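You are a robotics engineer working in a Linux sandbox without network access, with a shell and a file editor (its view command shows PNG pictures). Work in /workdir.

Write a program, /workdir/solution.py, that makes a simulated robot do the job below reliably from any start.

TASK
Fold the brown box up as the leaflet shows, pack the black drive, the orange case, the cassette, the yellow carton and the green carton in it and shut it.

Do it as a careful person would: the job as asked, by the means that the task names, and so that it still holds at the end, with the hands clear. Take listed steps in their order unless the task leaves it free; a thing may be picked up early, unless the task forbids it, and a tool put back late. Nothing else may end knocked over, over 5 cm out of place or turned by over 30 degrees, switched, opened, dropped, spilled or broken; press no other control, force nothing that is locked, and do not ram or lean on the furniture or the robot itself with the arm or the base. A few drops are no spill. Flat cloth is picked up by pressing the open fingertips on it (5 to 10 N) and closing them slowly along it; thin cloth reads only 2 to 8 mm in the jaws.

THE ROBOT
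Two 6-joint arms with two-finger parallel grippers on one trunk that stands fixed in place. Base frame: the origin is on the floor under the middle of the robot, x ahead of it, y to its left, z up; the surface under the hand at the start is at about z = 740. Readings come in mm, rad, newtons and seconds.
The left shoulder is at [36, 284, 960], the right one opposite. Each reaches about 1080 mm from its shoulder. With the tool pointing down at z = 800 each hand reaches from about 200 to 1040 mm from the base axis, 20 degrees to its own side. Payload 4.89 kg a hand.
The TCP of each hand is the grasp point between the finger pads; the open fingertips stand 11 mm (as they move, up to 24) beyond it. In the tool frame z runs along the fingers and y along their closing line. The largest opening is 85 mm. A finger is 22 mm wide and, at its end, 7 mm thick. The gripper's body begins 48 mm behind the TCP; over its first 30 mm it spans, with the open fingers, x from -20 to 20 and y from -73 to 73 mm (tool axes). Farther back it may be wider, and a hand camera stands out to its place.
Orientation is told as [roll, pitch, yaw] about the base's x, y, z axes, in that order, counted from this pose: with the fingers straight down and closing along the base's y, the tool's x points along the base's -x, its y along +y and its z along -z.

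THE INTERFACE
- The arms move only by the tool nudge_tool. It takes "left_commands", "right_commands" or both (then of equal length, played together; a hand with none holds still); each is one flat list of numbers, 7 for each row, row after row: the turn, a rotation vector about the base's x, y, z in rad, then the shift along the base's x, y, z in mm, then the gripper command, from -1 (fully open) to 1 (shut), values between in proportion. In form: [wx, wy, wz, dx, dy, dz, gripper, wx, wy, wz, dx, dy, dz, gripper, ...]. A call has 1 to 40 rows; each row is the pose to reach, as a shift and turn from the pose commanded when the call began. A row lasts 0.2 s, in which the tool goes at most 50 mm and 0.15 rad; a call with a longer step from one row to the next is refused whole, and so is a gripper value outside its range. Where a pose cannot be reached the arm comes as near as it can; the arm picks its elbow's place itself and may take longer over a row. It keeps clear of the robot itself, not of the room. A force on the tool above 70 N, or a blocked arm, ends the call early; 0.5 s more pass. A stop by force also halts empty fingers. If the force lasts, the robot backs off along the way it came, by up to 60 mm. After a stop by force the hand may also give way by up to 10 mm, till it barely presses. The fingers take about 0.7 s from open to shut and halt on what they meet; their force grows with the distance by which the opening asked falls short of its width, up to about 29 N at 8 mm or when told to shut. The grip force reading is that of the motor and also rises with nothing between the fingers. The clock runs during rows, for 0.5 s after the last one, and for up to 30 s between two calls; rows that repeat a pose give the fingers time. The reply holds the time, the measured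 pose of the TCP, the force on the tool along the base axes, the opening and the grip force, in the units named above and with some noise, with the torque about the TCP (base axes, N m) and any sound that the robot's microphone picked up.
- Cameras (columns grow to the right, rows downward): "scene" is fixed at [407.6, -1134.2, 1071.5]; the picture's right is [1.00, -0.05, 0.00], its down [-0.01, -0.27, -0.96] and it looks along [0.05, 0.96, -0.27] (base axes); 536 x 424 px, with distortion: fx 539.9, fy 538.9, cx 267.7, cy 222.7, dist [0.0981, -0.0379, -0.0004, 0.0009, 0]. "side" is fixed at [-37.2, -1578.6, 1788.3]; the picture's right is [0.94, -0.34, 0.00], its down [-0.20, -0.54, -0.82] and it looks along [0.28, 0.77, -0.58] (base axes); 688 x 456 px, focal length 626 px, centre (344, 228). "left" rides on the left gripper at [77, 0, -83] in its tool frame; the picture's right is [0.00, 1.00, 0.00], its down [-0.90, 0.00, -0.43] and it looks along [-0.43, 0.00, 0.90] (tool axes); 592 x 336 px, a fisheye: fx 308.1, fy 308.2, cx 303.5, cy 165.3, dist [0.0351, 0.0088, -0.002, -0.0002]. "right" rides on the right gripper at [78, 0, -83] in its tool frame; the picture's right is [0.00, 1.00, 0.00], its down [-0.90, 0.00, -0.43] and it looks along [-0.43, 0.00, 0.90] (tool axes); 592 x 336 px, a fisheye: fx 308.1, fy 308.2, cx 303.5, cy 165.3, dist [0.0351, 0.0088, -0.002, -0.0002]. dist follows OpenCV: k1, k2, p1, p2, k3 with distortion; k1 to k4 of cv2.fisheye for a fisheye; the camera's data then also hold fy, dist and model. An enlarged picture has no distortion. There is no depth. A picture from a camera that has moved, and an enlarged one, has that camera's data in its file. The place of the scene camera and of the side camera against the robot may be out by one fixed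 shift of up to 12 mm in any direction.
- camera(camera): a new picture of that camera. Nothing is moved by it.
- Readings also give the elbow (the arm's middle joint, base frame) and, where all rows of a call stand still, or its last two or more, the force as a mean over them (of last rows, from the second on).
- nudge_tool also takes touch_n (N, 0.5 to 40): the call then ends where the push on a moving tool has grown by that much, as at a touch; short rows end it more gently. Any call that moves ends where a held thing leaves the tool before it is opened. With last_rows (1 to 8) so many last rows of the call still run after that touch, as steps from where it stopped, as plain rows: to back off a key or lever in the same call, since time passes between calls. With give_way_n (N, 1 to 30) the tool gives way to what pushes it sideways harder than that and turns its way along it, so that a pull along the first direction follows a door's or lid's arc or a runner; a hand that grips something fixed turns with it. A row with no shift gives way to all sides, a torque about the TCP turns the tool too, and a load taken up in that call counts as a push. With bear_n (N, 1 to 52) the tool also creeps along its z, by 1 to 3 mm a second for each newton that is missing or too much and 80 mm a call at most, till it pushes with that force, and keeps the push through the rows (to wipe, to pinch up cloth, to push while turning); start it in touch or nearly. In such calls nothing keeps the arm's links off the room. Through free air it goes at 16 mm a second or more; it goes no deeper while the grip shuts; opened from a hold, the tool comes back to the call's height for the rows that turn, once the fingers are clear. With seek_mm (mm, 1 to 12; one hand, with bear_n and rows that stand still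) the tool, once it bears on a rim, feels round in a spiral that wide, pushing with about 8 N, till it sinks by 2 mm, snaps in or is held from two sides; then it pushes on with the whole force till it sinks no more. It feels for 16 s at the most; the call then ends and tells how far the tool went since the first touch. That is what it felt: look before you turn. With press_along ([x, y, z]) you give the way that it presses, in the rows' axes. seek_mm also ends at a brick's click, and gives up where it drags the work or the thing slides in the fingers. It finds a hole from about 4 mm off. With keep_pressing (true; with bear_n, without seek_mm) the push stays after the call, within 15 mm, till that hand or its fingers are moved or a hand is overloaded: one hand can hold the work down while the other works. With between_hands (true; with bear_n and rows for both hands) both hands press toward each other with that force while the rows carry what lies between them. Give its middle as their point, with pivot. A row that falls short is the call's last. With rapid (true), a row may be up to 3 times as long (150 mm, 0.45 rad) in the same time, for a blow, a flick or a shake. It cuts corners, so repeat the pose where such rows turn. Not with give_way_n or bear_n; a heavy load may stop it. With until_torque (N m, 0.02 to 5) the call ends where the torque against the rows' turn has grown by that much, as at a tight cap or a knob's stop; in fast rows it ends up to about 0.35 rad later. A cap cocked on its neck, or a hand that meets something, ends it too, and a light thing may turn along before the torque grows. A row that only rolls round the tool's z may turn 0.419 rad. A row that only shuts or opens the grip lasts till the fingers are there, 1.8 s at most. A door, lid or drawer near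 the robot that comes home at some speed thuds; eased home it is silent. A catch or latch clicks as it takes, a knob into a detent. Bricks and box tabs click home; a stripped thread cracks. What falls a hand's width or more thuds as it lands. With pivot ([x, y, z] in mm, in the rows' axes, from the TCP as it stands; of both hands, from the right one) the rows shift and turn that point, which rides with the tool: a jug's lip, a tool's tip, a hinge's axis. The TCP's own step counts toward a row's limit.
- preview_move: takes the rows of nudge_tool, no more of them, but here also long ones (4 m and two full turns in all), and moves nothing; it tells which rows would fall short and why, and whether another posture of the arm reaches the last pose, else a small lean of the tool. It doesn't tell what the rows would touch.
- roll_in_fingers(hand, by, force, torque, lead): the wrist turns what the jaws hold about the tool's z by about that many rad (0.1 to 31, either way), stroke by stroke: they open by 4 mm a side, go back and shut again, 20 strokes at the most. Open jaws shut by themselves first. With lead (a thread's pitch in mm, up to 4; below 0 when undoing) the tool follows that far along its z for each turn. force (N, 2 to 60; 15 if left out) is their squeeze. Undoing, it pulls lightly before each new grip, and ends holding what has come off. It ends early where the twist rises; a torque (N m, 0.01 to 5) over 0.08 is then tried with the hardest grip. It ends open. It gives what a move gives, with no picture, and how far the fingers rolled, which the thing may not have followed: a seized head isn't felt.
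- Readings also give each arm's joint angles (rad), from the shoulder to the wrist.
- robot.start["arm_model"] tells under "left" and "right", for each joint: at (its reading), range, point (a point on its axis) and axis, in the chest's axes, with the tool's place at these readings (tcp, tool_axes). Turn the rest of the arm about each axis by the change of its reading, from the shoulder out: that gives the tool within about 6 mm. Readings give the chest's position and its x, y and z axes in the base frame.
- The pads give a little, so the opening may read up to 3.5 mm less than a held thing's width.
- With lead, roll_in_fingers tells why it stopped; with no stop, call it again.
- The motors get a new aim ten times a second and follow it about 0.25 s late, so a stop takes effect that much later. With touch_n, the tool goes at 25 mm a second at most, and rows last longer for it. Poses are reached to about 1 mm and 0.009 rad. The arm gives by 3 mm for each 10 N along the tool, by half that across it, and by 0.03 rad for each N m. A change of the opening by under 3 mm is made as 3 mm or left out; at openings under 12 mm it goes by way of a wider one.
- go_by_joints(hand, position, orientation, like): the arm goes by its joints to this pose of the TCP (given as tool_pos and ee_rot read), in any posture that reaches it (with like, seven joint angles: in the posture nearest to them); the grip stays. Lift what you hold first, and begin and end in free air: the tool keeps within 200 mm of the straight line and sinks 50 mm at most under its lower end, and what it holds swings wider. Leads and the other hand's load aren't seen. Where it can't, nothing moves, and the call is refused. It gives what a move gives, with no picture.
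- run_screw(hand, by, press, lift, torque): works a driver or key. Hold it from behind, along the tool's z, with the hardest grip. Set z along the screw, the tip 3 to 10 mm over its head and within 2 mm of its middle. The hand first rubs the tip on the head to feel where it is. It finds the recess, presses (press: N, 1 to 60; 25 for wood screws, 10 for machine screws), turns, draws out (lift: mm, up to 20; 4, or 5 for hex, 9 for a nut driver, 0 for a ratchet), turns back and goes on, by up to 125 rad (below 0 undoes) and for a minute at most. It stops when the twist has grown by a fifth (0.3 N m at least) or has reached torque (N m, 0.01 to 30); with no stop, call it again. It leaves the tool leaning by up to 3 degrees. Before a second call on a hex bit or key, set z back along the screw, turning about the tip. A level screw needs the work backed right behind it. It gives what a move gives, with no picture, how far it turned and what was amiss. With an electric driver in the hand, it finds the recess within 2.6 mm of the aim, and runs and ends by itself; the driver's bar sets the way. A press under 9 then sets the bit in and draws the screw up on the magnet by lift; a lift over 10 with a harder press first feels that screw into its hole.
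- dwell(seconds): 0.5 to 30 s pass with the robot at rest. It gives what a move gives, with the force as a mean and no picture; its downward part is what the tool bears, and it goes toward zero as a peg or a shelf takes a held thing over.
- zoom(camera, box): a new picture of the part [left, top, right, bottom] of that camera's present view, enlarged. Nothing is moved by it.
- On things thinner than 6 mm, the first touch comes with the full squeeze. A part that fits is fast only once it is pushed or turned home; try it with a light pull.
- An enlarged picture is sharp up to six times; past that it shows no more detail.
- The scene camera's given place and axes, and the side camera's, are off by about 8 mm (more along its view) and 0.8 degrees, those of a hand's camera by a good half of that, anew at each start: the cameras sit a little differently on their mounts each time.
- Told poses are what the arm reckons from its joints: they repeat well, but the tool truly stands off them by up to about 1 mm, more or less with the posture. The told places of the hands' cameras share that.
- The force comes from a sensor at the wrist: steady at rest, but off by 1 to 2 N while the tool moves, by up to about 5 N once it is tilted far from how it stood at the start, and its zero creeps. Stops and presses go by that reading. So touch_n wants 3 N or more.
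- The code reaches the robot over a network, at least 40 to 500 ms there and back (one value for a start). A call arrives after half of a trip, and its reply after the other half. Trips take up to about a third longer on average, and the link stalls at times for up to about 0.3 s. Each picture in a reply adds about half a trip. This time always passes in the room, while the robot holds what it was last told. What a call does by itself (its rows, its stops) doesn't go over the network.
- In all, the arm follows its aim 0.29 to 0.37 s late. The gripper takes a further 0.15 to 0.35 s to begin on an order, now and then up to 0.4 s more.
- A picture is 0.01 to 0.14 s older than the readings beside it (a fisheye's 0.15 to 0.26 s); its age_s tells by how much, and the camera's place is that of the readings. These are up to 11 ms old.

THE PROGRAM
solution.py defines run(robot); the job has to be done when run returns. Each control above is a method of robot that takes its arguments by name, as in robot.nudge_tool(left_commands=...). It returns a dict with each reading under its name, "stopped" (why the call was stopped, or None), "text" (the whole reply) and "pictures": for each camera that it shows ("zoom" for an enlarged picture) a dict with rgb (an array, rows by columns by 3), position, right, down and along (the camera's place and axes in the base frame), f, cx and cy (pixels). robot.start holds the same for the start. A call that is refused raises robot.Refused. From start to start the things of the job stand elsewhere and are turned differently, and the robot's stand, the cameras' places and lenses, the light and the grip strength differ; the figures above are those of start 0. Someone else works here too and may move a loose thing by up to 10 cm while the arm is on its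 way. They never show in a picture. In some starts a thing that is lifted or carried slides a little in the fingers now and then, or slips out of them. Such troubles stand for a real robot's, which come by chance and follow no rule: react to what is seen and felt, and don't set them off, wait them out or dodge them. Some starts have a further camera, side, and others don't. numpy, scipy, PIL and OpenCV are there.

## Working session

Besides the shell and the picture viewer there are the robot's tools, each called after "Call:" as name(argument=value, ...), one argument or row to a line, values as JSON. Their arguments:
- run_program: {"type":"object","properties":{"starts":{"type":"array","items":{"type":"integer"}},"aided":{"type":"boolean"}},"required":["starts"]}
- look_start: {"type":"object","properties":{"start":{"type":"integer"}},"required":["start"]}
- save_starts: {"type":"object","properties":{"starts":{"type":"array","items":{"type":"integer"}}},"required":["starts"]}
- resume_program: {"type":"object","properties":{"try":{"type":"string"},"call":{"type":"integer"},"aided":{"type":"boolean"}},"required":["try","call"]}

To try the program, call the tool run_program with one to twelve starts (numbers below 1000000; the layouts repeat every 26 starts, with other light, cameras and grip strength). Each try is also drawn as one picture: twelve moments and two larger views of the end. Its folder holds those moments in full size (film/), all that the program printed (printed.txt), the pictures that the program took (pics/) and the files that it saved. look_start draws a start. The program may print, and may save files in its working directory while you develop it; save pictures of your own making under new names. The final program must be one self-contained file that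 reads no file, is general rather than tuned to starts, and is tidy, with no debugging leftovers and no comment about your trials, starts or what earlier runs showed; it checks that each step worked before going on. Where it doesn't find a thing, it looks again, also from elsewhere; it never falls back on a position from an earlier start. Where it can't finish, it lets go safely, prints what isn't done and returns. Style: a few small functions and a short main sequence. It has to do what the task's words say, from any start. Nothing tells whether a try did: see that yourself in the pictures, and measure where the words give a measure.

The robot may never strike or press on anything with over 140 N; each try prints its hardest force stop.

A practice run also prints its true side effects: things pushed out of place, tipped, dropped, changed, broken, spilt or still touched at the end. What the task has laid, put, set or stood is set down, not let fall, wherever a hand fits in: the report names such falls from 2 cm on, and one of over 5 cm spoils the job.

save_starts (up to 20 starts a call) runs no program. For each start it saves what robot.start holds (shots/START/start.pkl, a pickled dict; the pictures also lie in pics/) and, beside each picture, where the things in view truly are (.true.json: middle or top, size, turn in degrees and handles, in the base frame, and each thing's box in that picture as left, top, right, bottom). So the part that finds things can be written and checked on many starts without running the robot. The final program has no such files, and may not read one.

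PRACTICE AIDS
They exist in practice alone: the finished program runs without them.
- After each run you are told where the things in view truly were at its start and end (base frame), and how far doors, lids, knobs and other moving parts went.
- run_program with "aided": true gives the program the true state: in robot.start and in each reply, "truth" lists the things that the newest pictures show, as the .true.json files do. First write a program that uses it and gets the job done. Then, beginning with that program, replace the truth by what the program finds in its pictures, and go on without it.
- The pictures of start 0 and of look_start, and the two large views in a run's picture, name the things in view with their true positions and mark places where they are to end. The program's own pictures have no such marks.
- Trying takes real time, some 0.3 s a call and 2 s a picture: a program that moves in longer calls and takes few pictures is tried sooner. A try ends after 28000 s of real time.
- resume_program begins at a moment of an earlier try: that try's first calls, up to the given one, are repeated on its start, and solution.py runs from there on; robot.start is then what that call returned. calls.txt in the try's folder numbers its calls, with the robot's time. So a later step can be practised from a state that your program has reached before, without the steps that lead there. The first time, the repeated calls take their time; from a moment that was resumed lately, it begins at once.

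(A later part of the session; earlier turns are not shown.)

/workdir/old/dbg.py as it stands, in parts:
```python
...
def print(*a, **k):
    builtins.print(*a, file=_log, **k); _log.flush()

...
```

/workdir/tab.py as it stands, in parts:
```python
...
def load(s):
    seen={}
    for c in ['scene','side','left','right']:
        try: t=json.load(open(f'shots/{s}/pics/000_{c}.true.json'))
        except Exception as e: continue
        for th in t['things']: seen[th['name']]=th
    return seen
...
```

Call:
run_program(
  starts=[2,4,6,17],
  aided=true,
)

```text
start 2: the program crashed; ended at 343 s after 143 calls; force stops 0; side effects: rushes box is still touched; picture: runs/026_start2/film.png
truly, at the start (base frame, mm): brown box middle [421.0, -126.0, 741.0], turned 160.0 degrees; black drive middle [448.0, 240.0, 752.0], turned -87.0 degrees; brown box inside top [421.0, -128.0, 743.0], turned 160.0 degrees; orange case middle [460.0, 158.0, 752.0], turned -95.0 degrees; cassette middle [310.0, 162.0, 752.0], turned -88.0 degrees; yellow carton middle [310.0, 245.0, 757.0], turned -94.0 degrees; green carton middle [386.0, 180.0, 757.0], turned 2.0 degrees; brown box left front ear middle [575.0, -63.0, 741.0], turned to -0.0 degrees (shut 90.0, open 0.0); brown box left side middle [536.0, -169.0, 741.0], turned to 0.0 degrees (shut 90.0, open 0.0); brown box front wall middle [460.0, -21.0, 741.0], turned to -0.0 degrees (shut 90.0, open 0.0); brown box wall top middle [471.0, 6.0, 741.0], turned to -0.0 degrees (shut 90.0, open 0.0); brown box inner wall middle [480.0, 33.0, 741.0], turned to -0.0 degrees (shut 90.0, open 0.0); red audio plug middle [691.0, 378.0, 751.0], turned 90.0 degrees; red audio plug middle [641.0, 354.0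, 751.0], turned 90.0 degrees; blue audio plug middle [641.0, 398.0, 751.0], turned 90.0 degrees; green audio plug middle [691.0, 334.0, 751.0], turned 90.0 degrees
truly, at the end (base frame, mm): brown box middle [415.0, -120.0, 741.0], turned 161.0 degrees; black drive middle [448.0, 240.0, 752.0], turned -87.0 degrees; brown box inside top [414.0, -122.0, 743.0], turned 161.0 degrees; orange case middle [460.0, 158.0, 752.0], turned -95.0 degrees; cassette middle [310.0, 162.0, 752.0], turned -88.0 degrees; yellow carton middle [310.0, 245.0, 757.0], turned -94.0 degrees; green carton middle [386.0, 180.0, 757.0], turned 2.0 degrees; brown box inner wall middle [441.0, -45.0, 767.0], turned to 86.1 degrees (shut 90.0, open 0.0); brown box front wall middle [443.0, -38.0, 767.0], turned to 89.5 degrees (shut 90.0, open 0.0); brown box wall top middle [442.0, -41.0, 792.0], turned to 93.0 degrees (shut 90.0, open 0.0); brown box left front ear middle [505.0, -63.0, 767.0], turned to 89.6 degrees (shut 90.0, open 0.0); brown box right front ear middle [378.0, -20.0, 767.0], turned to 89.6 degrees (shut 90.0, open 0.0); brown box left side middle [506.0, -151.0, 767.0], turned to 89.8 degrees (shut 90.0, open 0.0); brown box right side middle [323.0, -89.0, 767.0], turned to 89.7 degrees (shut 90.0, open 0.0); brown box left back ear middle [453.0, -221.0, 767.0], turned to 89.6 degrees (shut 90.0, open 0.0); brown box back wall middle [379.0, -227.0, 741.0], turned to 0.0 degrees (shut 90.0, open 0.0)
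truly, parts that move: brown box left front ear turns from 90 (shut) to 0 (open) degrees: -0 at the start, -65.4 to 150.7 on the way, 89.6 at the end; brown box left side turns from 90 (shut) to 0 (open) degrees: 0 at the start, 0 to 157 on the way, 89.8 at the end; brown box front wall turns from 90 (shut) to 0 (open) degrees: -0 at the start, -0.1 to 90.5 on the way, 89.5 at the end; brown box wall top turns from 90 (shut) to 0 (open) degrees: -0 at the start, -0 to 95.1 on the way, 93 at the end; brown box inner wall turns from 90 (shut) to 0 (open) degrees: -0 at the start, -0 to 154 on the way, 86.1 at the end; brown box left back ear turns from 90 (shut) to 0 (open) degrees: 0 at the start, -65.4 to 151.3 on the way, 89.6 at the end; brown box back wall turns from 90 (shut) to 0 (open) degrees: -0 at the start, -2.3 to 0.3 on the way, 0 at the end; brown box right front ear turns from 90 (shut) to 0 (open) degrees: -0 at the start, -52.1 to 153 on the way, 89.6 at the end
Traceback (most recent call last):
  File "solution.py", line 716, in run
    fold_back(rig, B)
    ~~~~~~~~~^^^^^^^^
  File "solution.py", line 634, in fold_back
    fold_ears(rig, B, 'right', check)
    ~~~~~~~~~^^^^^^^^^^^^^^^^^^^^^^^^
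  File "solution.py", line 547, in fold_ears
    until(rig, h, 'an ear does not stay in', lambda: sweep(s), lambda: turned_in(('ear', s, end)))
    ~~~~~^^^^^^^^^^^^^^^^^^^^^^^^^^^^^^^^^^^^^^^^^^^^^^^^^^^^^^^^^^^^^^^^^^^^^^^^^^^^^^^^^^^^^^^^^
  File "solution.py", line 454, in until
    raise Unfinished(what)
<run_path>.Unfinished: an ear does not stay in

start 4: the program crashed; ended at 214 s after 95 calls; force stops 0; side effects: rushes box is still touched; picture: runs/026_start4/film.png
truly, at the start (base frame, mm): brown box middle [349.0, -161.0, 741.0], turned -170.0 degrees; black drive middle [366.0, 150.0, 752.0], turned 174.0 degrees; brown box inside top [349.0, -162.0, 743.0], turned -170.0 degrees; orange case middle [283.0, 152.0, 752.0], turned 166.0 degrees; cassette middle [311.0, 299.0, 752.0], turned 173.0 degrees; yellow carton middle [393.0, 286.0, 757.0], turned 167.0 degrees; green carton middle [317.0, 221.0, 757.0], turned -97.0 degrees; yellow audio lead middle [561.0, 406.0, 746.0]; blue audio lead middle [561.0, 362.0, 746.0]; yellow audio plug middle [641.0, 392.0, 751.0], turned 90.0 degrees; red audio lead middle [561.0, 318.0, 746.0]; audio lead tray middle [600.0, 338.0, 745.0], turned -90.0 degrees; blue audio plug middle [641.0, 348.0, 751.0], turned 90.0 degrees; brown box left front ear middle [451.0, -29.0, 741.0], turned to -0.0 degrees (shut 90.0, open 0.0); yellow audio plug middle [691.0, 416.0, 751.0], turned 90.0 degrees; brown box left side middle [469.0, -140.0, 741.0], turned to 0.0 degrees (shut 90.0, open 0.0)
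truly, at the end (base frame, mm): brown box middle [358.0, -161.0, 741.0], turned -171.0 degrees; black drive middle [366.0, 150.0, 752.0], turned 174.0 degrees; brown box inside top [358.0, -162.0, 743.0], turned -171.0 degrees; orange case middle [283.0, 152.0, 752.0], turned 166.0 degrees; cassette middle [311.0, 299.0, 752.0], turned 173.0 degrees; yellow carton middle [393.0, 286.0, 757.0], turned 167.0 degrees; green carton middle [317.0, 221.0, 757.0], turned -97.0 degrees; brown box front wall middle [341.0, -50.0, 742.0], turned to 0.1 degrees (shut 90.0, open 0.0); brown box wall top middle [336.0, -21.0, 742.0], turned to -0.0 degrees (shut 90.0, open 0.0); brown box left side middle [454.0, -146.0, 767.0], turned to 87.9 degrees (shut 90.0, open 0.0); brown box left front ear middle [450.0, -35.0, 767.0], turned to -25.6 degrees (shut 90.0, open 0.0); brown box inner wall middle [332.0, 7.0, 742.0], turned to -0.0 degrees (shut 90.0, open 0.0); brown box right side middle [237.0, -179.0, 742.0], turned to 0.1 degrees (shut 90.0, open 0.0); brown box right front ear middle [220.0, -68.0, 742.0], turned to 0.0 degrees (shut 90.0, open 0.0); brown box back wall middle [375.0, -271.0, 741.0], turned to 0.1 degrees (shut 90.0, open 0.0); brown box left back ear middle [483.0, -251.0, 766.0], turned to -25.6 degrees (shut 90.0, open 0.0)
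truly, parts that move: brown box left front ear turns from 90 (shut) to 0 (open) degrees: -0 at the start, -54.8 to -0 on the way, -25.6 at the end; brown box left side turns from 90 (shut) to 0 (open) degrees: 0 at the start, 0 to 153.8 on the way, 87.9 at the end; brown box left back ear turns from 90 (shut) to 0 (open) degrees: 0 at the start, -54.8 to 0 on the way, -25.6 at the end; brown box left lid wing turns from 90 (shut) to 0 (open) degrees: 0 at the start, 0 to 0 on the way, 0 at the end; brown box back wall turns from 90 (shut) to 0 (open) degrees: -0 at the start, -0 to 0.1 on the way, 0.1 at the end; brown box front wall turns from 90 (shut) to 0 (open) degrees: -0 at the start, -0 to 0.1 on the way, 0.1 at the end; brown box right side turns from 90 (shut) to 0 (open) degrees: 0 at the start, 0 to 0.1 on the way, 0.1 at the end; brown box right back ear turns from 90 (shut) to 0 (open) degrees: 0 at the start, 0 to 0.1 on the way, 0.1 at the end
Traceback (most recent call last):
  File "solution.py", line 714, in run
    fold_sides(rig, B)
    ~~~~~~~~~~^^^^^^^^
  File "solution.py", line 521, in fold_sides
    stand_up(rig, B, 'right', ('side', s), Crease(96.5 * s, -40, s * X), 51, -Y, lambda: check(('side', s)))
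    ~~~~~~~~^^^^^^^^^^^^^^^^^^^^^^^^^^^^^^^^^^^^^^^^^^^^^^^^^^^^^^^^^^^^^^^^^^^^^^^^^^^^^^^^^^^^^^^^^^^^^^^^
  File "solution.py", line 509, in stand_up
    until(rig, h, f'the {name} does not stand', act, lambda: check() > 80, 4)
    ~~~~~^^^^^^^^^^^^^^^^^^^^^^^^^^^^^^^^^^^^^^^^^^^^^^^^^^^^^^^^^^^^^^^^^^^^
  File "solution.py", line 454, in until
    raise Unfinished(what)
<run_path>.Unfinished: the ('side', -1) does not stand

start 6: the program crashed; ended at 245 s after 90 calls; force stops 0; side effects: rushes box is still touched; picture: runs/026_start6/film.png
truly, at the start (base frame, mm): brown box middle [517.0, -314.0, 741.0], turned 146.0 degrees; black drive middle [379.0, 166.0, 752.0], turned 15.0 degrees; brown box inside top [516.0, -316.0, 743.0], turned 146.0 degrees; orange case middle [457.0, 195.0, 752.0], turned 7.0 degrees; cassette middle [484.0, 47.0, 752.0], turned 14.0 degrees; yellow carton middle [402.0, 30.0, 757.0], turned 8.0 degrees; green carton middle [450.0, 118.0, 757.0], turned 104.0 degrees; box leaflet middle [825.0, -438.0, 873.0], turned -109.0 degrees; brown box left side middle [619.0, -382.0, 741.0], turned to 0.0 degrees (shut 90.0, open 0.0); brown box left front ear middle [681.0, -288.0, 741.0], turned to -0.0 degrees (shut 90.0, open 0.0); brown box left back ear middle [557.0, -475.0, 741.0], turned to 0.0 degrees (shut 90.0, open 0.0); brown box front wall middle [579.0, -221.0, 741.0], turned to -0.0 degrees (shut 90.0, open 0.0); green audio lead middle [661.0, 224.0, 746.0]; brown box wall top middle [595.0, -196.0, 741.0], turned to -0.0 degrees (shut 90.0, open 0.0); red audio lead middle [661.0, 268.0, 746.0]; blue audio lead middle [661.0, 312.0, 746.0]
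truly, at the end (base frame, mm): brown box middle [535.0, -316.0, 741.0], turned 147.0 degrees; black drive middle [379.0, 166.0, 752.0], turned 15.0 degrees; brown box inside top [534.0, -317.0, 743.0], turned 147.0 degrees; orange case middle [457.0, 195.0, 752.0], turned 7.0 degrees; cassette middle [484.0, 47.0, 752.0], turned 14.0 degrees; yellow carton middle [402.0, 30.0, 757.0], turned 8.0 degrees; green carton middle [450.0, 118.0, 757.0], turned 104.0 degrees; brown box back wall middle [474.0, -410.0, 741.0], turned to 0.3 degrees (shut 90.0, open 0.0); brown box left side middle [616.0, -369.0, 767.0], turned to 89.6 degrees (shut 90.0, open 0.0); brown box right side middle [454.0, -263.0, 767.0], turned to 88.0 degrees (shut 90.0, open 0.0); brown box left back ear middle [571.0, -467.0, 767.0], turned to -31.9 degrees (shut 90.0, open 0.0); brown box right back ear middle [384.0, -348.0, 766.0], turned to -25.4 degrees (shut 90.0, open 0.0); brown box front wall middle [596.0, -222.0, 742.0], turned to -0.0 degrees (shut 90.0, open 0.0); brown box lid middle [416.0, -500.0, 742.0], turned to -0.3 degrees (shut 90.0, open 0.0); brown box wall top middle [612.0, -198.0, 742.0], turned to -0.0 degrees (shut 90.0, open 0.0); brown box left front ear middle [688.0, -286.0, 767.0], turned to -31.9 degrees (shut 90.0, open 0.0)
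truly, parts that move: brown box left side turns from 90 (shut) to 0 (open) degrees: 0 at the start, 0 to 156.3 on the way, 89.6 at the end; brown box left front ear turns from 90 (shut) to 0 (open) degrees: -0 at the start, -63.4 to -0 on the way, -31.9 at the end; brown box left back ear turns from 90 (shut) to 0 (open) degrees: 0 at the start, -63.3 to 0.1 on the way, -31.9 at the end; brown box front wall turns from 90 (shut) to 0 (open) degrees: -0 at the start, -0 to -0 on the way, -0 at the end; brown box wall top turns from 90 (shut) to 0 (open) degrees: -0 at the start, -0 to -0 on the way, -0 at the end; brown box back wall turns from 90 (shut) to 0 (open) degrees: -0 at the start, -0 to 0.3 on the way, 0.3 at the end; brown box inner wall turns from 90 (shut) to 0 (open) degrees: -0 at the start, -0 to -0 on the way, -0 at the end; brown box left lid wing turns from 90 (shut) to 0 (open) degrees: 0 at the start, 0 to 0 on the way, 0 at the end
Traceback (most recent call last):
  File "solution.py", line 715, in run
    fold_front(rig, B)
    ~~~~~~~~~~^^^^^^^^
  File "solution.py", line 602, in fold_front
    fold_ears(rig, B, 'left', check)
    ~~~~~~~~~^^^^^^^^^^^^^^^^^^^^^^^
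  File "solution.py", line 547, in fold_ears
    until(rig, h, 'an ear does not stay in', lambda: sweep(s), lambda: turned_in(('ear', s, end)))
    ~~~~~^^^^^^^^^^^^^^^^^^^^^^^^^^^^^^^^^^^^^^^^^^^^^^^^^^^^^^^^^^^^^^^^^^^^^^^^^^^^^^^^^^^^^^^^^
  File "solution.py", line 454, in until
    raise Unfinished(what)
<run_path>.Unfinished: an ear does not stay in

start 17: the program crashed; ended at 217 s after 78 calls; force stops 0; side effects: rushes box is still touched; picture: runs/026_start17/film.png
truly, at the start (base frame, mm): brown box middle [441.0, -282.0, 741.0], turned -161.0 degrees; black drive middle [425.0, 4.0, 752.0], turned -179.0 degrees; brown box inside top [441.0, -283.0, 743.0], turned -161.0 degrees; orange case middle [342.0, -5.0, 752.0], turned 173.0 degrees; cassette middle [352.0, 145.0, 752.0], turned 180.0 degrees; yellow carton middle [435.0, 142.0, 757.0], turned 174.0 degrees; green carton middle [367.0, 69.0, 757.0], turned -90.0 degrees; box leaflet middle [767.0, -479.0, 873.0], turned -91.0 degrees; green audio lead middle [611.0, 175.0, 746.0]; red audio lead middle [611.0, 219.0, 746.0]; green audio plug middle [691.0, 160.0, 751.0], turned 90.0 degrees; red audio plug middle [691.0, 204.0, 751.0], turned 90.0 degrees; brown box left lid wing middle [618.0, -457.0, 741.0], turned to 0.0 degrees (shut 90.0, open 0.0); audio lead tray middle [650.0, 238.0, 745.0], turned -90.0 degrees; blue audio lead middle [611.0, 263.0, 746.0]; blue audio plug middle [691.0, 248.0, 751.0], turned 90.0 degrees
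truly, at the end (base frame, mm): brown box middle [414.0, -293.0, 741.0], turned -171.0 degrees; black drive middle [425.0, 4.0, 752.0], turned -179.0 degrees; brown box inside top [414.0, -295.0, 743.0], turned -171.0 degrees; orange case middle [342.0, -5.0, 752.0], turned 173.0 degrees; cassette middle [352.0, 145.0, 752.0], turned 180.0 degrees; yellow carton middle [435.0, 142.0, 757.0], turned 174.0 degrees; green carton middle [367.0, 69.0, 757.0], turned -90.0 degrees; brown box left side middle [516.0, -278.0, 766.0], turned to 74.5 degrees (shut 90.0, open 0.0); brown box front wall middle [397.0, -182.0, 742.0], turned to 0.1 degrees (shut 90.0, open 0.0); brown box wall top middle [393.0, -154.0, 742.0], turned to -0.0 degrees (shut 90.0, open 0.0); brown box left front ear middle [507.0, -166.0, 764.0], turned to -16.3 degrees (shut 90.0, open 0.0); brown box back wall middle [431.0, -404.0, 742.0], turned to 0.4 degrees (shut 90.0, open 0.0); brown box right side middle [293.0, -311.0, 742.0], turned to 0.1 degrees (shut 90.0, open 0.0); brown box inner wall middle [389.0, -125.0, 742.0], turned to -0.0 degrees (shut 90.0, open 0.0); brown box left back ear middle [533.0, -388.0, 766.0], turned to 0.1 degrees (shut 90.0, open 0.0); brown box right front ear middle [276.0, -200.0, 742.0], turned to 0.1 degrees (shut 90.0, open 0.0)
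truly, parts that move: brown box left lid wing turns from 90 (shut) to 0 (open) degrees: 0 at the start, 0 to 0 on the way, 0 at the end; brown box left back ear turns from 90 (shut) to 0 (open) degrees: 0 at the start, 0 to 0.1 on the way, 0.1 at the end; brown box lid turns from 90 (shut) to 0 (open) degrees: 0 at the start, 0 to 0 on the way, 0 at the end; brown box back wall turns from 90 (shut) to 0 (open) degrees: -0 at the start, -0 to 0.4 on the way, 0.4 at the end; brown box lid flap turns from 90 (shut) to 0 (open) degrees: 0 at the start, 0 to 0 on the way, -0 at the end; brown box left side turns from 90 (shut) to 0 (open) degrees: 0 at the start, 0 to 123.7 on the way, 74.5 at the end; brown box left front ear turns from 90 (shut) to 0 (open) degrees: -0 at the start, -34.2 to -0 on the way, -16.3 at the end; brown box right side turns from 90 (shut) to 0 (open) degrees: 0 at the start, 0 to 0.1 on the way, 0.1 at the end
Traceback (most recent call last):
  File "solution.py", line 714, in run
    fold_sides(rig, B)
    ~~~~~~~~~~^^^^^^^^
  File "solution.py", line 521, in fold_sides
    stand_up(rig, B, 'right', ('side', s), Crease(96.5 * s, -40, s * X), 51, -Y, lambda: check(('side', s)))
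    ~~~~~~~~^^^^^^^^^^^^^^^^^^^^^^^^^^^^^^^^^^^^^^^^^^^^^^^^^^^^^^^^^^^^^^^^^^^^^^^^^^^^^^^^^^^^^^^^^^^^^^^^
  File "solution.py", line 509, in stand_up
    until(rig, h, f'the {name} does not stand', act, lambda: check() > 80, 4)
    ~~~~~^^^^^^^^^^^^^^^^^^^^^^^^^^^^^^^^^^^^^^^^^^^^^^^^^^^^^^^^^^^^^^^^^^^^
  File "solution.py", line 454, in until
    raise Unfinished(what)
<run_path>.Unfinished: the ('side', 1) does not stand
```

```bash
cd /workdir; for d in $(ls -d runs/* | tail -4); do echo $d; grep -E "SEE|STOP|HEARD|survey|OFF" $d/log.txt | cut -c1-200; done
```

```text
runs/026_start17
#2 3s survey L [593.9 137.5 359.3] F[-0.3 -0.4 -0.5] g85 
#3 5s survey R [ 593.6 -435.1  376.2] F[-0.3 -0.5  0.3] g85 
#4 7s survey L [479.7 279.7 306.3] F[ 0.4 -0.6  0.5] g0 
#5 10s survey R [ 512.9 -280.   320.5] F[-0.5 -0.2  1.3] g0 
#7 13s survey R [ 458.7 -299.2  180.4] F[ 0.1 -0.9  1.1] g0 
#9 17s survey R [ 484.1 -344.7  180.4] F[-0.1 -0.3  0.9] g0 
#11 22s survey R [ 497.7 -462.6  179.9] F[-0.3 -0.3 -0.3] g0 
#14 30s survey L [ 461.7 -310.3  180.4] F[ 1.4 -1.9  1. ] g0 
#16 34s survey L [ 468.1 -296.7  180.3] F[ 0.9 -0.4  0.8] g0 
    HEARD left hand out of reach, approached as far as the arm can: row 6 (row 6: joint 3 at its end (1 is at the shoulder); short by 3.0 mm and 0.14 rad)
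#18 37s survey L [ 451.5 -281.   180. ] F[ 1.2 -0.1  0.1] g0  OFF 30
#20 41s park L [364.2   5.1 291.4] F[ 1.  -1.3  0.8] g0  OFF 29
survey 0.9794372294372294 {'left': array([ 0.8, -1.3, -0.6, -0. , -0.2,  0.6]), 'right': array([ 2.2,  2.1,  1.3, -0. ,  0.2, -0.2])} [np.float64(21.0), np.float64(-9.0), np.float64(80.0), np.float64(
  SEE#20  at [ 441.6 -281.1] 18.7 err [ 0.8  0.7 -0.3] 
  SEE#26 0.99 [] at [ 421.4 -293.8] 18.9 err [ 0.7  1.  -0.1] 
#27 60s hold L [11.9 10.2 14. ] F[ 1.4 -2.6  1.3] g0  OFF 29
#36 92s push_over R [ 54.3 -42.   39.2] F[30.6 -1.  39. ] g48 s+=109 e++=-14 OFF 24
  SEE#39 0.76 ['s+'] at [ 417.1 -294.8] 16.4 err [0.4 1.1 0.4] e+-=-25/0 e++=-25/-1 s+=-14/63
#47 126s push_over R [ 53.  -41.8  40.6] F[26.4 -0.  43.2] g47 s+=116 e++=-30 OFF 24
  SEE#50 0.77 ['s+'] at [ 415.6 -294. ] 14.3 err [-0.1  1.1  0.3] e+-=-25/0 e++=-25/-13 s+=-22/72
#58 160s push_over R [ 52.9 -40.7  39.8] F[23.9  0.4 44. ] g48 s+=120 e++=-34 OFF 23
  SEE#61 0.88 ['s+'] at [ 415.6 -293.4] 12.5 err [-0.2  0.7  0.5] e+-=-25/0 e++=-25/-16 s+=-25/74
#75 210s push_over R [ 50.1 -42.3  33.5] F[27.2 -1.5 25.7] g63 s+=124 e++=-26 OFF 14
  SEE#78 0.66 ['s+'] at [ 413.6 -292.4] 8.7 err [-0.3  0.7 -0.3] e+-=-25/0 e++=-25/-16 s+=10/74
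runs/026_start2
#2 2s survey L [672.6 375.2 373. ] F[ 0.2 -0.6 -0.2] g85 
#3 4s survey R [553.5 -88.7 326.7] F[ 0.1  0.2 -1.3] g85 
#4 6s survey L [479.5 280.1 305.5] F[ 0.3 -0.6 -0.1] g0 
#5 9s survey R [ 513.6 -279.9  319.6] F[-0.9  0.1 -1.2] g0 
#7 12s survey R [ 424.7 -148.2  180.1] F[ 1.   0.4 -0.2] g0 
#9 16s survey R [ 415.8 -199.2  179.4] F[-0.5  0.8 -1. ] g0 
#11 19s survey R [ 352.4 -299.8  179.7] F[ 0.2  0.7 -1.1] g0 
#14 26s survey L [ 420.3 -159.1  179.8] F[ 1.9 -1.3 -0.5] g0 
#16 29s survey L [ 433.9 -152.7  179.6] F[-0.9 -1.5 -0.1] g0 
#18 33s survey L [ 428.7 -100.8  179.5] F[-2.7 -0.8  0.1] g0 
survey 0.9853603603603603 {'left': array([ 0.1, -1.2,  3.2,  0.1,  0.1,  0.3]), 'right': array([ 2.9,  1.4,  5.6, -0. , -0.3, -0.1])} [np.float64(-5.0), np.float64(9.0), np.float64(80.0), np.float64(3
  SEE#20  at [ 421.1 -126.1] -20.5 err [ 0.2 -0.  -0.5] 
  SEE#26 1.00 [] at [ 403.3 -118.3] -20.4 err [-0.6 -0.5 -0.4] 
  SEE#39 0.90 ['s+'] at [ 403.8 -118.7] -20.6 err [-0.3  0.3  0.4] e+-=-26/-33 e++=-25/-33 s+=89/90
  SEE#50 0.93 ['s-'] at [ 407.5 -119.9] -19.6 err [-0.5 -0.   0.4] e+-=-28/nan e++=-25/-33 s+=88/90 e--=-24/-25 e-+=-25/-25 s-=87/88
#51 114s fold_sides L [-4.3 35.3 30.6] F[ 1.4  1.9 -0.1] g0  OFF 15
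  SEE#56 0.96 [] at [ 406.9 -119.5] -19.4 err [ 0.1 -0.5 -0.4] e+-=-28/-33 e++=-25/-33 s+=88/90 e--=-24/-25 e-+=-23/nan s-=87/88
  SEE#64 0.98 ['e++'] at [ 407.3 -119.5] -19.4 err [ 0.5 -0.4 -0.4] e+-=-27/-33 e++=42/88 s+=84/84 e--=-24/-25 e-+=-23/nan s-=87/88
  SEE#72 0.98 ['e-+'] at [ 409. -120.] -20.1 err [ 0.   0.1 -0.1] e+-=-27/-33 e++=88/88 s+=83/84 e--=-24/-25 e-+=74/89 s-=83/83
  SEE#83 0.97 ['in'] at [ 409.1 -119.7] -20.1 err [ 0.   0.4 -0.1] e+-=-27/-33 e++=88/88 s+=83/84 e--=-24/-25 e-+=88/89 s-=83/83 ri=12/nan in=80/90
  SEE#91 0.94 ['fr'] at [ 409.3 -120.1] -20.1 err [ 0.   1.  -0.1] e+-=-27/-33 e++=88/88 s+=83/84 e--=-24/-25 e-+=88/89 s-=83/83 ri=13/nan in=81/90 fr=30/33
#92 220s fold_front R [ -2.  -35.8  33.6] F[ 1.6  0.9 -0.7] g0  OFF 12
    STOP stopped in row 4 (left hand): the held thing left the tool; the commanded pose is now the measured one
#104 242s lock_tabs R [ -0.4 -35.2  63.7] F[ 1.5  0.8 -1.1] g0 ri=51 s-=87 OFF 12
    STOP stopped in row 5 (left hand): the held thing left the tool; the commanded pose is now the measured one
    HEARD heard: click, click
#111 259s lock_tabs R [77.  85.  62.5] F[ 0.6  0.7 -0.1] g0  OFF 21
  SEE#115 0.97 ['fr'] at [ 412.8 -119.2] -18.6 err [-0.2 -0.2  0.4] e+-=-27/-33 e++=88/90 s+=88/90 e--=-23/-24 e-+=88/nan s-=89/nan ri=90/93 in=90/86 fr=83/90
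  SEE#119 0.95 [] at [ 413.1 -119.9] -18.6 err [ 0.4 -0.8  0.4] e+-=-28/nan e++=88/90 s+=88/90 e--=-23/-24 e-+=88/90 s-=89/90 ri=90/93 in=90/86 fr=85/90
  SEE#127 1.00 ['e+-'] at [ 414.6 -120.5] -18.8 err [ 0.7 -0.3  0.2] e+-=29/87 e++=88/90 s+=89/90 e--=-23/nan e-+=88/90 s-=89/90 ri=90/93 in=90/86 fr=87/90
  SEE#135 1.00 ['e+-'] at [ 415.3 -121. ] -18.9 err [ 0.6 -0.9  0.1] e+-=29/89 e++=88/90 s+=89/90 e--=-23/nan e-+=88/90 s-=89/90 ri=90/93 in=90/86 fr=88/90
  SEE#143 1.00 ['e+-'] at [ 415.3 -121.1] -18.9 err [ 0.6 -0.9  0.1] e+-=29/90 e++=88/90 s+=89/90 e--=-23/nan e-+=88/90 s-=89/90 ri=90/93 in=90/86 fr=88/90
runs/026_start4
#2 3s survey L [502.5 453.3 338.2] F[-0.4  0.1 -0.1] g85 
#3 4s survey R [559.2 -40.7 362.3] F[ 0.  -0.3 -0.2] g85 
#4 6s survey L [479.8 279.5 305.9] F[ 0.2  0.  -0.1] g0 
#5 9s survey R [ 514.2 -279.5  320.2] F[-0.6 -1.9  0.5] g0 
#7 12s survey R [ 367.2 -176.7  180.7] F[-0.4 -1.4 -0.6] g0 
#9 16s survey R [ 385.6 -225.   180.6] F[-0.2 -1.1  0.7] g0 
#11 20s survey R [ 380.2 -344.2  180.7] F[0.1 0.4 0.6] g0 
#14 27s survey L [ 368.6 -188.7  179.8] F[-0.5 -1.   0.5] g0 
#16 31s survey L [ 377.1 -176.   180.1] F[ 0.1  0.3 -0.4] g0 
#18 35s survey L [ 346.9 -134.2  180.4] F[ 1.   0.5 -0.8] g0 
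survey 0.9886877828054299 {'left': array([ 2.4, -0.3, -1.3,  0. , -0.6, -0.4]), 'right': array([-0.5, -0.1,  3.8, -0.2,  0.2, -0.6])} [np.float64(-1.0), np.float64(49.0), np.float64(80.0), np.float64(
  SEE#20  at [ 348.8 -161. ] 10.0 err [-0.2 -0.   0. ] 
  SEE#26 0.99 [] at [ 358.8 -160.1] 9.9 err [ 0.6 -1.2 -0.1] 
  SEE#39 1.00 ['s+'] at [ 358.7 -160.9] 9.3 err [ 1.5 -1.2  0.3] e+-=-25/-26 e++=-25/-26 s+=87/88
    HEARD right hand out of reach, approached as far as the arm can: row 8 (row 8: the arm would meet the robot's body; short by 28.0 mm and 0.0 rad)
#40 91s prise R [-112.3  -39.5   34. ] F[ 0.1  0.1 -0.5] g85  OFF 28
    HEARD right hand out of reach, approached as far as the arm can: row 3 (row 3: the arm would meet the robot's body; short by 4.0 mm and 0.0 rad)
#41 93s prise R [-112.2  -39.6   34.1] F[ 0.   0.2 -0.2] g85  OFF 34
#42 94s prise R [-112.2  -39.6   34.1] F[-0.1  0.2 -0.3] g85  OFF 35
    HEARD right hand out of reach, approached as far as the arm can: row 7 (row 7: the arm would meet the robot's body; short by 28.0 mm and 0.0 rad)
#46 106s prise R [-110.9  -40.6   33.8] F[-0.  -0.3 -0.3] g85  OFF 28
    HEARD right hand out of reach, approached as far as the arm can: row 4 (row 4: the arm would meet the robot's body; short by 4.0 mm and 0.0 rad)
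#47 108s prise R [-111.6  -40.1   33.2] F[-0.  -0.2 -0.2] g85  OFF 33
#48 109s prise R [-111.6  -40.1   33.2] F[-0.2 -0.3 -0.1] g85  OFF 34
  SEE#53 0.94 ['s-'] at [ 358.8 -161.4] 9.3 err [ 0.6 -1.6  0.3] e+-=-25/-26 e++=-25/-26 s+=87/88 e--=-24/nan e-+=-25/0 s-=-0/0
    HEARD right hand out of reach, approached as far as the arm can: row 8 (row 8: the arm would meet the robot's body; short by 27.0 mm and 0.0 rad)
#54 123s prise R [-112.2  -39.7   33.1] F[ 0.  -0.5 -0.4] g85  OFF 27
    HEARD right hand out of reach, approached as far as the arm can: row 4 (row 4: the arm would meet the robot's body; short by 4.0 mm and 0.0 rad)
#55 125s prise R [-111.9  -40.1   31.6] F[-0.1 -0.3 -0.3] g85  OFF 32
#56 126s prise R [-112.1  -40.    31.6] F[-0.3 -0.2 -0.4] g85  OFF 32
    HEARD right hand out of reach, approached as far as the arm can: row 7 (row 7: the arm would meet the robot's body; short by 27.0 mm and 0.0 rad)
#60 137s prise R [-112.3  -40.2   33.5] F[-0.4 -0.3 -0.4] g85  OFF 27
    HEARD right hand out of reach, approached as far as the arm can: row 3 (row 3: the arm would meet the robot's body; short by 4.0 mm and 0.0 rad)
#61 138s prise R [-112.2  -40.4   33.5] F[-0.3 -0.4 -0.5] g85  OFF 34
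#62 140s prise R [-112.2  -40.4   33.6] F[-0.4 -0.3 -0.3] g85  OFF 34
  SEE#67 0.94 ['s-'] at [ 358.7 -161.5] 9.3 err [ 0.4 -1.6  0.3] e+-=-25/-26 e++=-25/-26 s+=87/88 e--=-24/nan e-+=-25/0 s-=-1/0
    HEARD right hand out of reach, approached as far as the arm can: row 8 (row 8: the arm would meet the robot's body; short by 28.0 mm and 0.0 rad)
#68 155s prise R [-113.   -39.4   35.1] F[ 0.1 -0.3 -0.2] g85  OFF 29
    HEARD right hand out of reach, approached as far as the arm can: row 3 (row 3: the arm would meet the robot's body; short by 3.0 mm and 0.0 rad)
#69 156s prise R [-112.3  -39.7   34. ] F[-0.4 -0.3 -0.3] g85  OFF 34
#70 157s prise R [-112.3  -39.7   34. ] F[-0.2 -0.3 -0.4] g85  OFF 35
    HEARD right hand out of reach, approached as far as the arm can: row 7 (row 7: the arm would meet the robot's body; short by 29.0 mm and 0.0 rad)
#74 169s prise R [-112.3  -40.6   35.9] F[ 0.2 -0.4 -0.2] g85  OFF 30
    HEARD right hand out of reach, approached as far as the arm can: row 3 (row 3: the arm would meet the robot's body; short by 3.0 mm and 0.0 rad)
#75 170s prise R [-112.7  -40.5   35.1] F[ 0.2 -0.5  0.1] g85  OFF 35
#76 171s prise R [-112.6  -40.6   35.1] F[-0.  -0.2  0. ] g85  OFF 36
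  SEE#81 0.94 ['s-'] at [ 358.8 -161.6] 9.3 err [ 0.5 -1.7  0.3] e+-=-25/-26 e++=-25/-26 s+=87/88 e--=-24/nan e-+=-25/0 s-=-1/0
    HEARD right hand out of reach, approached as far as the arm can: row 8 (row 8: the arm would meet the robot's body; short by 27.0 mm and 0.0 rad)
#82 186s prise R [-112.1  -39.7   33.4] F[-0.1 -0.4 -0.1] g85  OFF 27
    HEARD right hand out of reach, approached as far as the arm can: row 3 (row 3: the arm would meet the robot's body; short by 4.0 mm and 0.0 rad)
#83 187s prise R [-111.8  -39.9   33.4] F[ 0.1 -0.4 -0.1] g85  OFF 34
#84 188s prise R [-111.8  -39.8   33.4] F[ 0.1 -0.3  0.1] g85  OFF 34
    HEARD right hand out of reach, approached as far as the arm can: row 7 (row 7: the arm would meet the robot's body; short by 26.0 mm and 0.0 rad)
#88 199s prise R [-112.4  -40.    31.8] F[ 0.5 -0.1 -0.3] g85  OFF 26
    HEARD right hand out of reach, approached as far as the arm can: row 3 (row 3: the arm would meet the robot's body; short by 3.0 mm and 0.0 rad)
#89 201s prise R [-112.4  -40.    31.8] F[ 0.4 -0.3 -0.2] g85  OFF 32
#90 202s prise R [-111.8  -39.9   30.9] F[ 0.1 -0.3  0.2] g85  OFF 32
  SEE#95 0.94 ['s-'] at [ 359.1 -161.5] 9.3 err [ 1.  -0.7  0.3] e+-=-25/-26 e++=-25/-26 s+=87/88 e--=-23/nan e-+=-25/0 s-=-1/0
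runs/026_start6
#2 3s survey L [598.9 241.3 389.1] F[-0.1  0.1  0.3] g85 
#3 5s survey R [ 681.4 -393.8  313.1] F[-0.4 -0.2  0.1] g85 
#4 7s survey L [480.  280.2 305.5] F[-0.2 -0.4  0.3] g0 
#5 9s survey R [ 513.7 -280.9  320.2] F[-0.4  0.  -0.7] g0 
#7 14s survey R [ 512.3 -344.   180.6] F[0.5 0.1 1.6] g0 
#9 18s survey R [ 492.6 -392.5  180.4] F[ 0.1 -0.1  0.4] g0 
#11 23s survey R [ 409.4 -477.1  180. ] F[ 0.4 -0.5 -2.2] g0 
    HEARD left hand out of reach, approached as far as the arm can: row 15 (row 15: joint 3 at its end (1 is at the shoulder); short by 24.0 mm and 0.017 rad)
#14 30s survey L [ 503.4 -329.9  183.6] F[-0.6 -0.2  0.7] g0  OFF 24
    HEARD left hand out of reach, approached as far as the arm can: row 2 (row 2: joint 3 at its end (1 is at the shoulder); short by 3.0 mm and 0.122 rad)
#16 32s survey L [ 503.1 -328.9  183.7] F[-0.3  0.   0.5] g0  OFF 35
    HEARD left hand out of reach, approached as far as the arm can: row 2 (row 2: joint 3 at its end (1 is at the shoulder); short by 2.0 mm and 0.105 rad)
#18 34s survey L [ 501.5 -325.3  183.1] F[ 0.1 -0.4  0.9] g0  OFF 18
#20 38s park L [679.1 -76.3 300.7] F[-1.2 -0.7 -0.1] g0  OFF 18
survey 0.9795180722891567 {'left': array([ 1.4, -2.8,  7.1, -0.1, -0. ,  0. ]), 'right': array([ 3. ,  2.9,  2.9, -0.4,  0.2, -0.2])} [np.float64(-3.0), np.float64(53.0), np.float64(11.0), np.float64(
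  SEE#20  at [ 517.5 -313.7] -33.5 err [0.3 0.5 0.5] 
  SEE#26 0.98 [] at [ 532.  -313.2] -33.8 err [0.4 1.2 0.2] 
#27 56s hold L [-5.5  3.5 26.9] F[-0.2 -1.6  1.7] g0  OFF 18
  SEE#39 0.87 ['s+'] at [ 532.9 -314.3] -33.9 err [0.3 1.1 0.1] e+-=-25/-32 e++=-25/-32 s+=88/90
  SEE#50 0.88 ['s-'] at [ 536.4 -316.1] -33.3 err [ 0.4  0.1 -0.3] e+-=-27/-32 e++=-25/-32 s+=88/90 e--=-24/nan e-+=-25/-26 s-=87/88
#51 129s fold_sides L [-10.4   3.8  36.3] F[-0.  -1.8  1. ] g0  OFF 15
    HEARD left hand out of reach, approached as far as the arm can: row 5 (row 5: joint 3 at its end (1 is at the shoulder); short by 7.0 mm and 0.105 rad)
#52 131s fold_front L [-13.7  23.8 132.3] F[ 0.  -1.5  1.3] g0  OFF 131
#55 141s see L [ 61.1 -15.9 142. ] F[-0.3  0.2 -0.4] g0  OFF 131
  SEE#56 0.49 [] at [ 536.4 -316.1] -33.3 err [ 1.8 -0.2 -0.3] e+-=-27/-32 e++=-25/-32 s+=88/90 e--=-24/-26 e-+=-25/nan s-=87/88
#57 144s see L [ 58.6  10.5 272.2] F[ 0.4 -0.2 -0.8] g0  OFF 131
  SEE#58 0.71 [] at [ 535.5 -315.3] -33.0 err [0.5 0.  0. ] e+-=-27/-32 e++=-25/-32 s+=88/90 e--=-24/-26 e-+=-25/nan s-=88/88
    HEARD left hand out of reach, approached as far as the arm can: row 13 (row 13: joint 3 at its end (1 is at the shoulder); short by 13.0 mm and 0.14 rad)
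#59 149s sweep L [119.6 -19.6 144.8] F[-0.6 -1.8  1.3] g0  OFF 169
#60 152s sweep L [ 33.3 -34.9 143.9] F[-0.  -1.4  0.9] g0  OFF 168
#61 154s sweep L [ 61.  -31.1 142. ] F[-1.  -1.5  0.8] g57  OFF 169
#62 156s sweep L [ 62.8 -79.5 143.2] F[5.8 8.4 1.6] g58  OFF 166
#63 163s sweep L [ 55.4 -83.6 143.6] F[ 5.   7.7 -0.4] g25  OFF 165
#64 165s sweep L [ 61.4 -21.7 219.7] F[-0.5 -1.9  0.9] g56  OFF 168
#65 169s see L [ 33.8  -2.4 282.1] F[ 0.3  0.1 -0.5] g0  OFF 169
  SEE#66 0.67 ['e++'] at [ 535.6 -315.7] -33.0 err [0.3 0.6 0. ] e+-=-27/-32 e++=100/-32 s+=88/90 e--=-24/-25 e-+=-25/nan s-=88/88
#67 175s sweep L [-184.1  -20.2  144.8] F[-0.5 -1.5  1.3] g0  OFF 169
#68 178s sweep L [-98.1 -35.1 144.7] F[-0.7 -1.   1. ] g0  OFF 169
#69 180s sweep L [-126.5  -31.1  142.4] F[ 0.3 -1.4  1.1] g56  OFF 169
#70 181s sweep L [-127.1  -83.9  143. ] F[-0.1 -1.3  1.2] g56  OFF 169
#71 188s sweep L [-118.9  -87.9  145. ] F[-0.5 -1.1  1.1] g25  OFF 169
#72 191s sweep L [-127.2  -22.1  220.9] F[-0.3 -1.5  0.7] g57  OFF 169
#73 195s see L [ 34.3  -2.3 283.1] F[ 0.3  0.  -0.5] g0  OFF 169
  SEE#74 0.69 ['e-+'] at [ 535.7 -315.8] -32.9 err [0.5 0.6 0.1] e+-=-27/-32 e++=88/-32 s+=88/90 e--=-24/-25 e-+=25/nan s-=88/88
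#75 200s sweep L [-184.9  -20.5  144. ] F[-0.1 -1.9  1.1] g0  OFF 169
#76 202s sweep L [-98.6 -35.5 144.8] F[-0.6 -1.6  0.7] g0  OFF 169
#77 204s sweep L [-127.3  -31.3  142.4] F[-0.1 -1.6  0.7] g56  OFF 169
#78 206s sweep L [-127.   -84.6  143. ] F[-0.5 -0.8  1. ] g56  OFF 170
#79 213s sweep L [-119.   -88.2  144.8] F[-0.5 -1.5  0.5] g25  OFF 169
#80 216s sweep L [-126.7  -22.2  220.5] F[-0.1 -0.9  1.1] g56  OFF 169
#81 220s see L [ 33.4  -2.9 282.9] F[ 0.2 -0.  -1.1] g0  OFF 170
  SEE#82 0.69 ['e-+'] at [ 536.  -315.6] -32.9 err [0.6 0.9 0.1] e+-=-28/-32 e++=88/-32 s+=88/90 e--=-24/-25 e-+=20/nan s-=88/88
#83 224s sweep L [-185.   -20.1  145.2] F[-0.2 -1.2  1.4] g0  OFF 170
#84 227s sweep L [-99.1 -35.2 144.6] F[-0.5 -1.2  1.2] g0  OFF 169
#85 229s sweep L [-126.7  -30.9  142.8] F[-0.2 -1.5  1. ] g56  OFF 169
#86 231s sweep L [-126.6  -85.3  143.2] F[-0.7 -1.4  1.2] g56  OFF 170
#87 238s sweep L [-119.5  -88.3  144.7] F[-0.7 -1.3  0.7] g25  OFF 169
#88 240s sweep L [-126.6  -21.9  221.4] F[-0.2 -1.4  0.9] g56  OFF 169
#89 244s see L [ 33.8  -2.6 282.9] F[ 0.4  0.4 -0.7] g0  OFF 169
  SEE#90 0.69 ['e-+'] at [ 536.3 -316. ] -32.9 err [1.1 0.7 0.1] e+-=-28/-32 e++=88/-32 s+=88/90 e--=-24/-25 e-+=25/nan s-=88/88
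```

```bash
cd /workdir; python3 - <<'EOF'
import pickle, numpy as np
d=pickle.load(open('shots/3/start.pkl','rb'))
for h in ('left','right'):
    m=d['arm_model'][h]
    for k,v in m.items():
        if isinstance(v,list) and isinstance(v[0],dict):
            for j in v: print(h,j)
        else: print(h,k,v)
print(d['left_joint angles'],d['left_tool_pos'],d['left_elbow'])
print(d['text'][-1500:])
EOF
grep -A12 "^#26\|^#27" runs/026_start17/log.txt | head -30 | cut -c1-150
```

```text
left at [-0.04259, 0.01431, 0.0, 1.8038, 1.81881, 1.57062, -0.04346]
left range [[-2.96706, 2.96706], [-1.65806, 1.95477], [0.0, 0.0], [0.03491, 2.86234], [-1.15192, 4.76475], [-2.96706, 2.96706], [-3.05433, 3.05433]]
left point [[60.0, 420.0, 0.0], [65.9, 282.1, 0.0], [65.9, 282.1, 0.0], [66.3, 413.3, 425.0], [446.1, 429.4, 329.0], [451.5, 302.5, 329.0], [551.5, 306.8, 229.1]]
left axis [[0.0, 0.0, -1.0], [-0.0425, 0.9991, 0.0], [0.0, 0.0, 0.0], [-0.0425, 0.9991, 0.0], [0.0425, -0.9991, 0.0], [0.9991, 0.0425, 0.0008], [-0.0008, 0.0001, 1.0]]
left slides [False, False, False, False, False, False, False]
left tcp [551.6, 306.7, 87.1]
left tool_axes [[-1.0, 0.0009, -0.0008], [0.0009, 1.0, -0.0001], [0.0008, -0.0001, -1.0]]
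right at [0.28763, 0.1405, 0.0, 1.63345, 1.77413, 1.56975, 0.28676]
right range [[-2.96706, 2.96706], [-1.65806, 1.95477], [0.0, 0.0], [0.03491, 2.86234], [-1.15192, 4.76475], [-2.96706, 2.96706], [-3.05433, 3.05433]]
right point [[60.0, -420.0, 0.0], [20.8, -287.7, 0.0], [20.8, -287.7, 0.0], [115.1, -396.4, 420.8], [483.2, -287.5, 341.8], [447.2, -165.7, 341.8], [543.1, -137.2, 241.8]]
right axis [[0.0, 0.0, 1.0], [-0.2838, 0.9589, 0.0], [0.0, 0.0, 0.0], [-0.2838, 0.9589, 0.0], [0.2838, -0.9589, 0.0], [-0.9589, -0.2838, -0.0003], [0.0, 0.0011, -1.0]]
right slides [False, False, False, False, False, False, False]
right tcp [543.1, -137.0, 99.7]
right tool_axes [[-1.0, -0.001, 0.0], [-0.001, 1.0, 0.0011], [0.0, 0.0011, -1.0]]
[-0.042, 0.014, 0.0, 1.803, 1.819, 1.571, -0.044] [551.6, 306.6, 1047.1] [65.9, 413.2, 1384.9]
t: 0.0
left_tool_pos: [551.6, 306.6, 1047.1]
left_ee_rot: [0.0, 0.0, -0.001]
left_contact_force: [0.0, 0.0, 0.0]
left_moment: [0.0, 0.0, 0.0]
left_finger_gap: 85.1
left_grip_force: 0.0
left_joint angles: [-0.042, 0.014, 0.0, 1.803, 1.819, 1.571, -0.044]
left_elbow: [65.9, 413.2, 1384.9]
right_tool_pos: [543.2, -137.0, 1059.7]
right_ee_rot: [0.002, 0.0, 0.002]
right_contact_force: [0.0, 0.0, 0.0]
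right_moment: [0.0, 0.0, 0.0]
right_finger_gap: 85.1
right_grip_force: 0.0
right_joint angles: [0.288, 0.14, 0.0, 1.634, 1.775, 1.569, 0.286]
right_elbow: [114.9, -395.9, 1381.2]
chest position: [0.0, -0.1, 959.9]
chest axes: [[1.0, 0.0, 0.0], [0.0, 1.0, 0.0], [0.0, 0.0, 1.0]]
#27 60s hold L [11.9 10.2 14. ] F[ 1.4 -2.6  1.3] g0  OFF 29
#28 62s hold L [12.  10.2  4. ] F[-1.6  2.6 22.1] g0 
#29 66s prise R [111.3 -39.8   7.3] F[-0.4 -0.1 -0.3] g85 
#30 68s prise R [111.9 -39.5   1.6] F[-0.8 -1.2  3.8] g85 
#31 70s prise R [111.6 -39.4   1.9] F[-1.2 -2.2  2.5] g85 
#32 73s prise R [102.  -40.5   3.2] F[12.7 -1.4  1. ] g85 
#33 78s prise R [ 69.8 -40.7  48.9] F[ 7.4 -1.1  9.2] g85 s+=69
#34 80s prise R [ 98.1 -40.4  40.9] F[-1.1  0.6  0.6] g85 s+=34
#35 82s push_over R [129.3 -40.1  14.9] F[-0.5 -0.   0.4] g40 
#36 92s push_over R [ 54.3 -42.   39.2] F[30.6 -1.  39. ] g48 s+=109 e++=-14 OFF 24
#37 94s push_over R [ 93.7 -39.4  45.9] F[-0.4 -0.1  0.8] g40 s+=63 e++=-1
#38 97s see R [   0.2 -135.4  180.1] F[-1.1 -0.6 -0.4] g0 
  SEE#39 0.76 ['s+'] at [ 417.1 -294.8] 16.4 err [0.4 1.1 0.4] e+-=-25/0 e++=-25/-1 s+=-14/63
```

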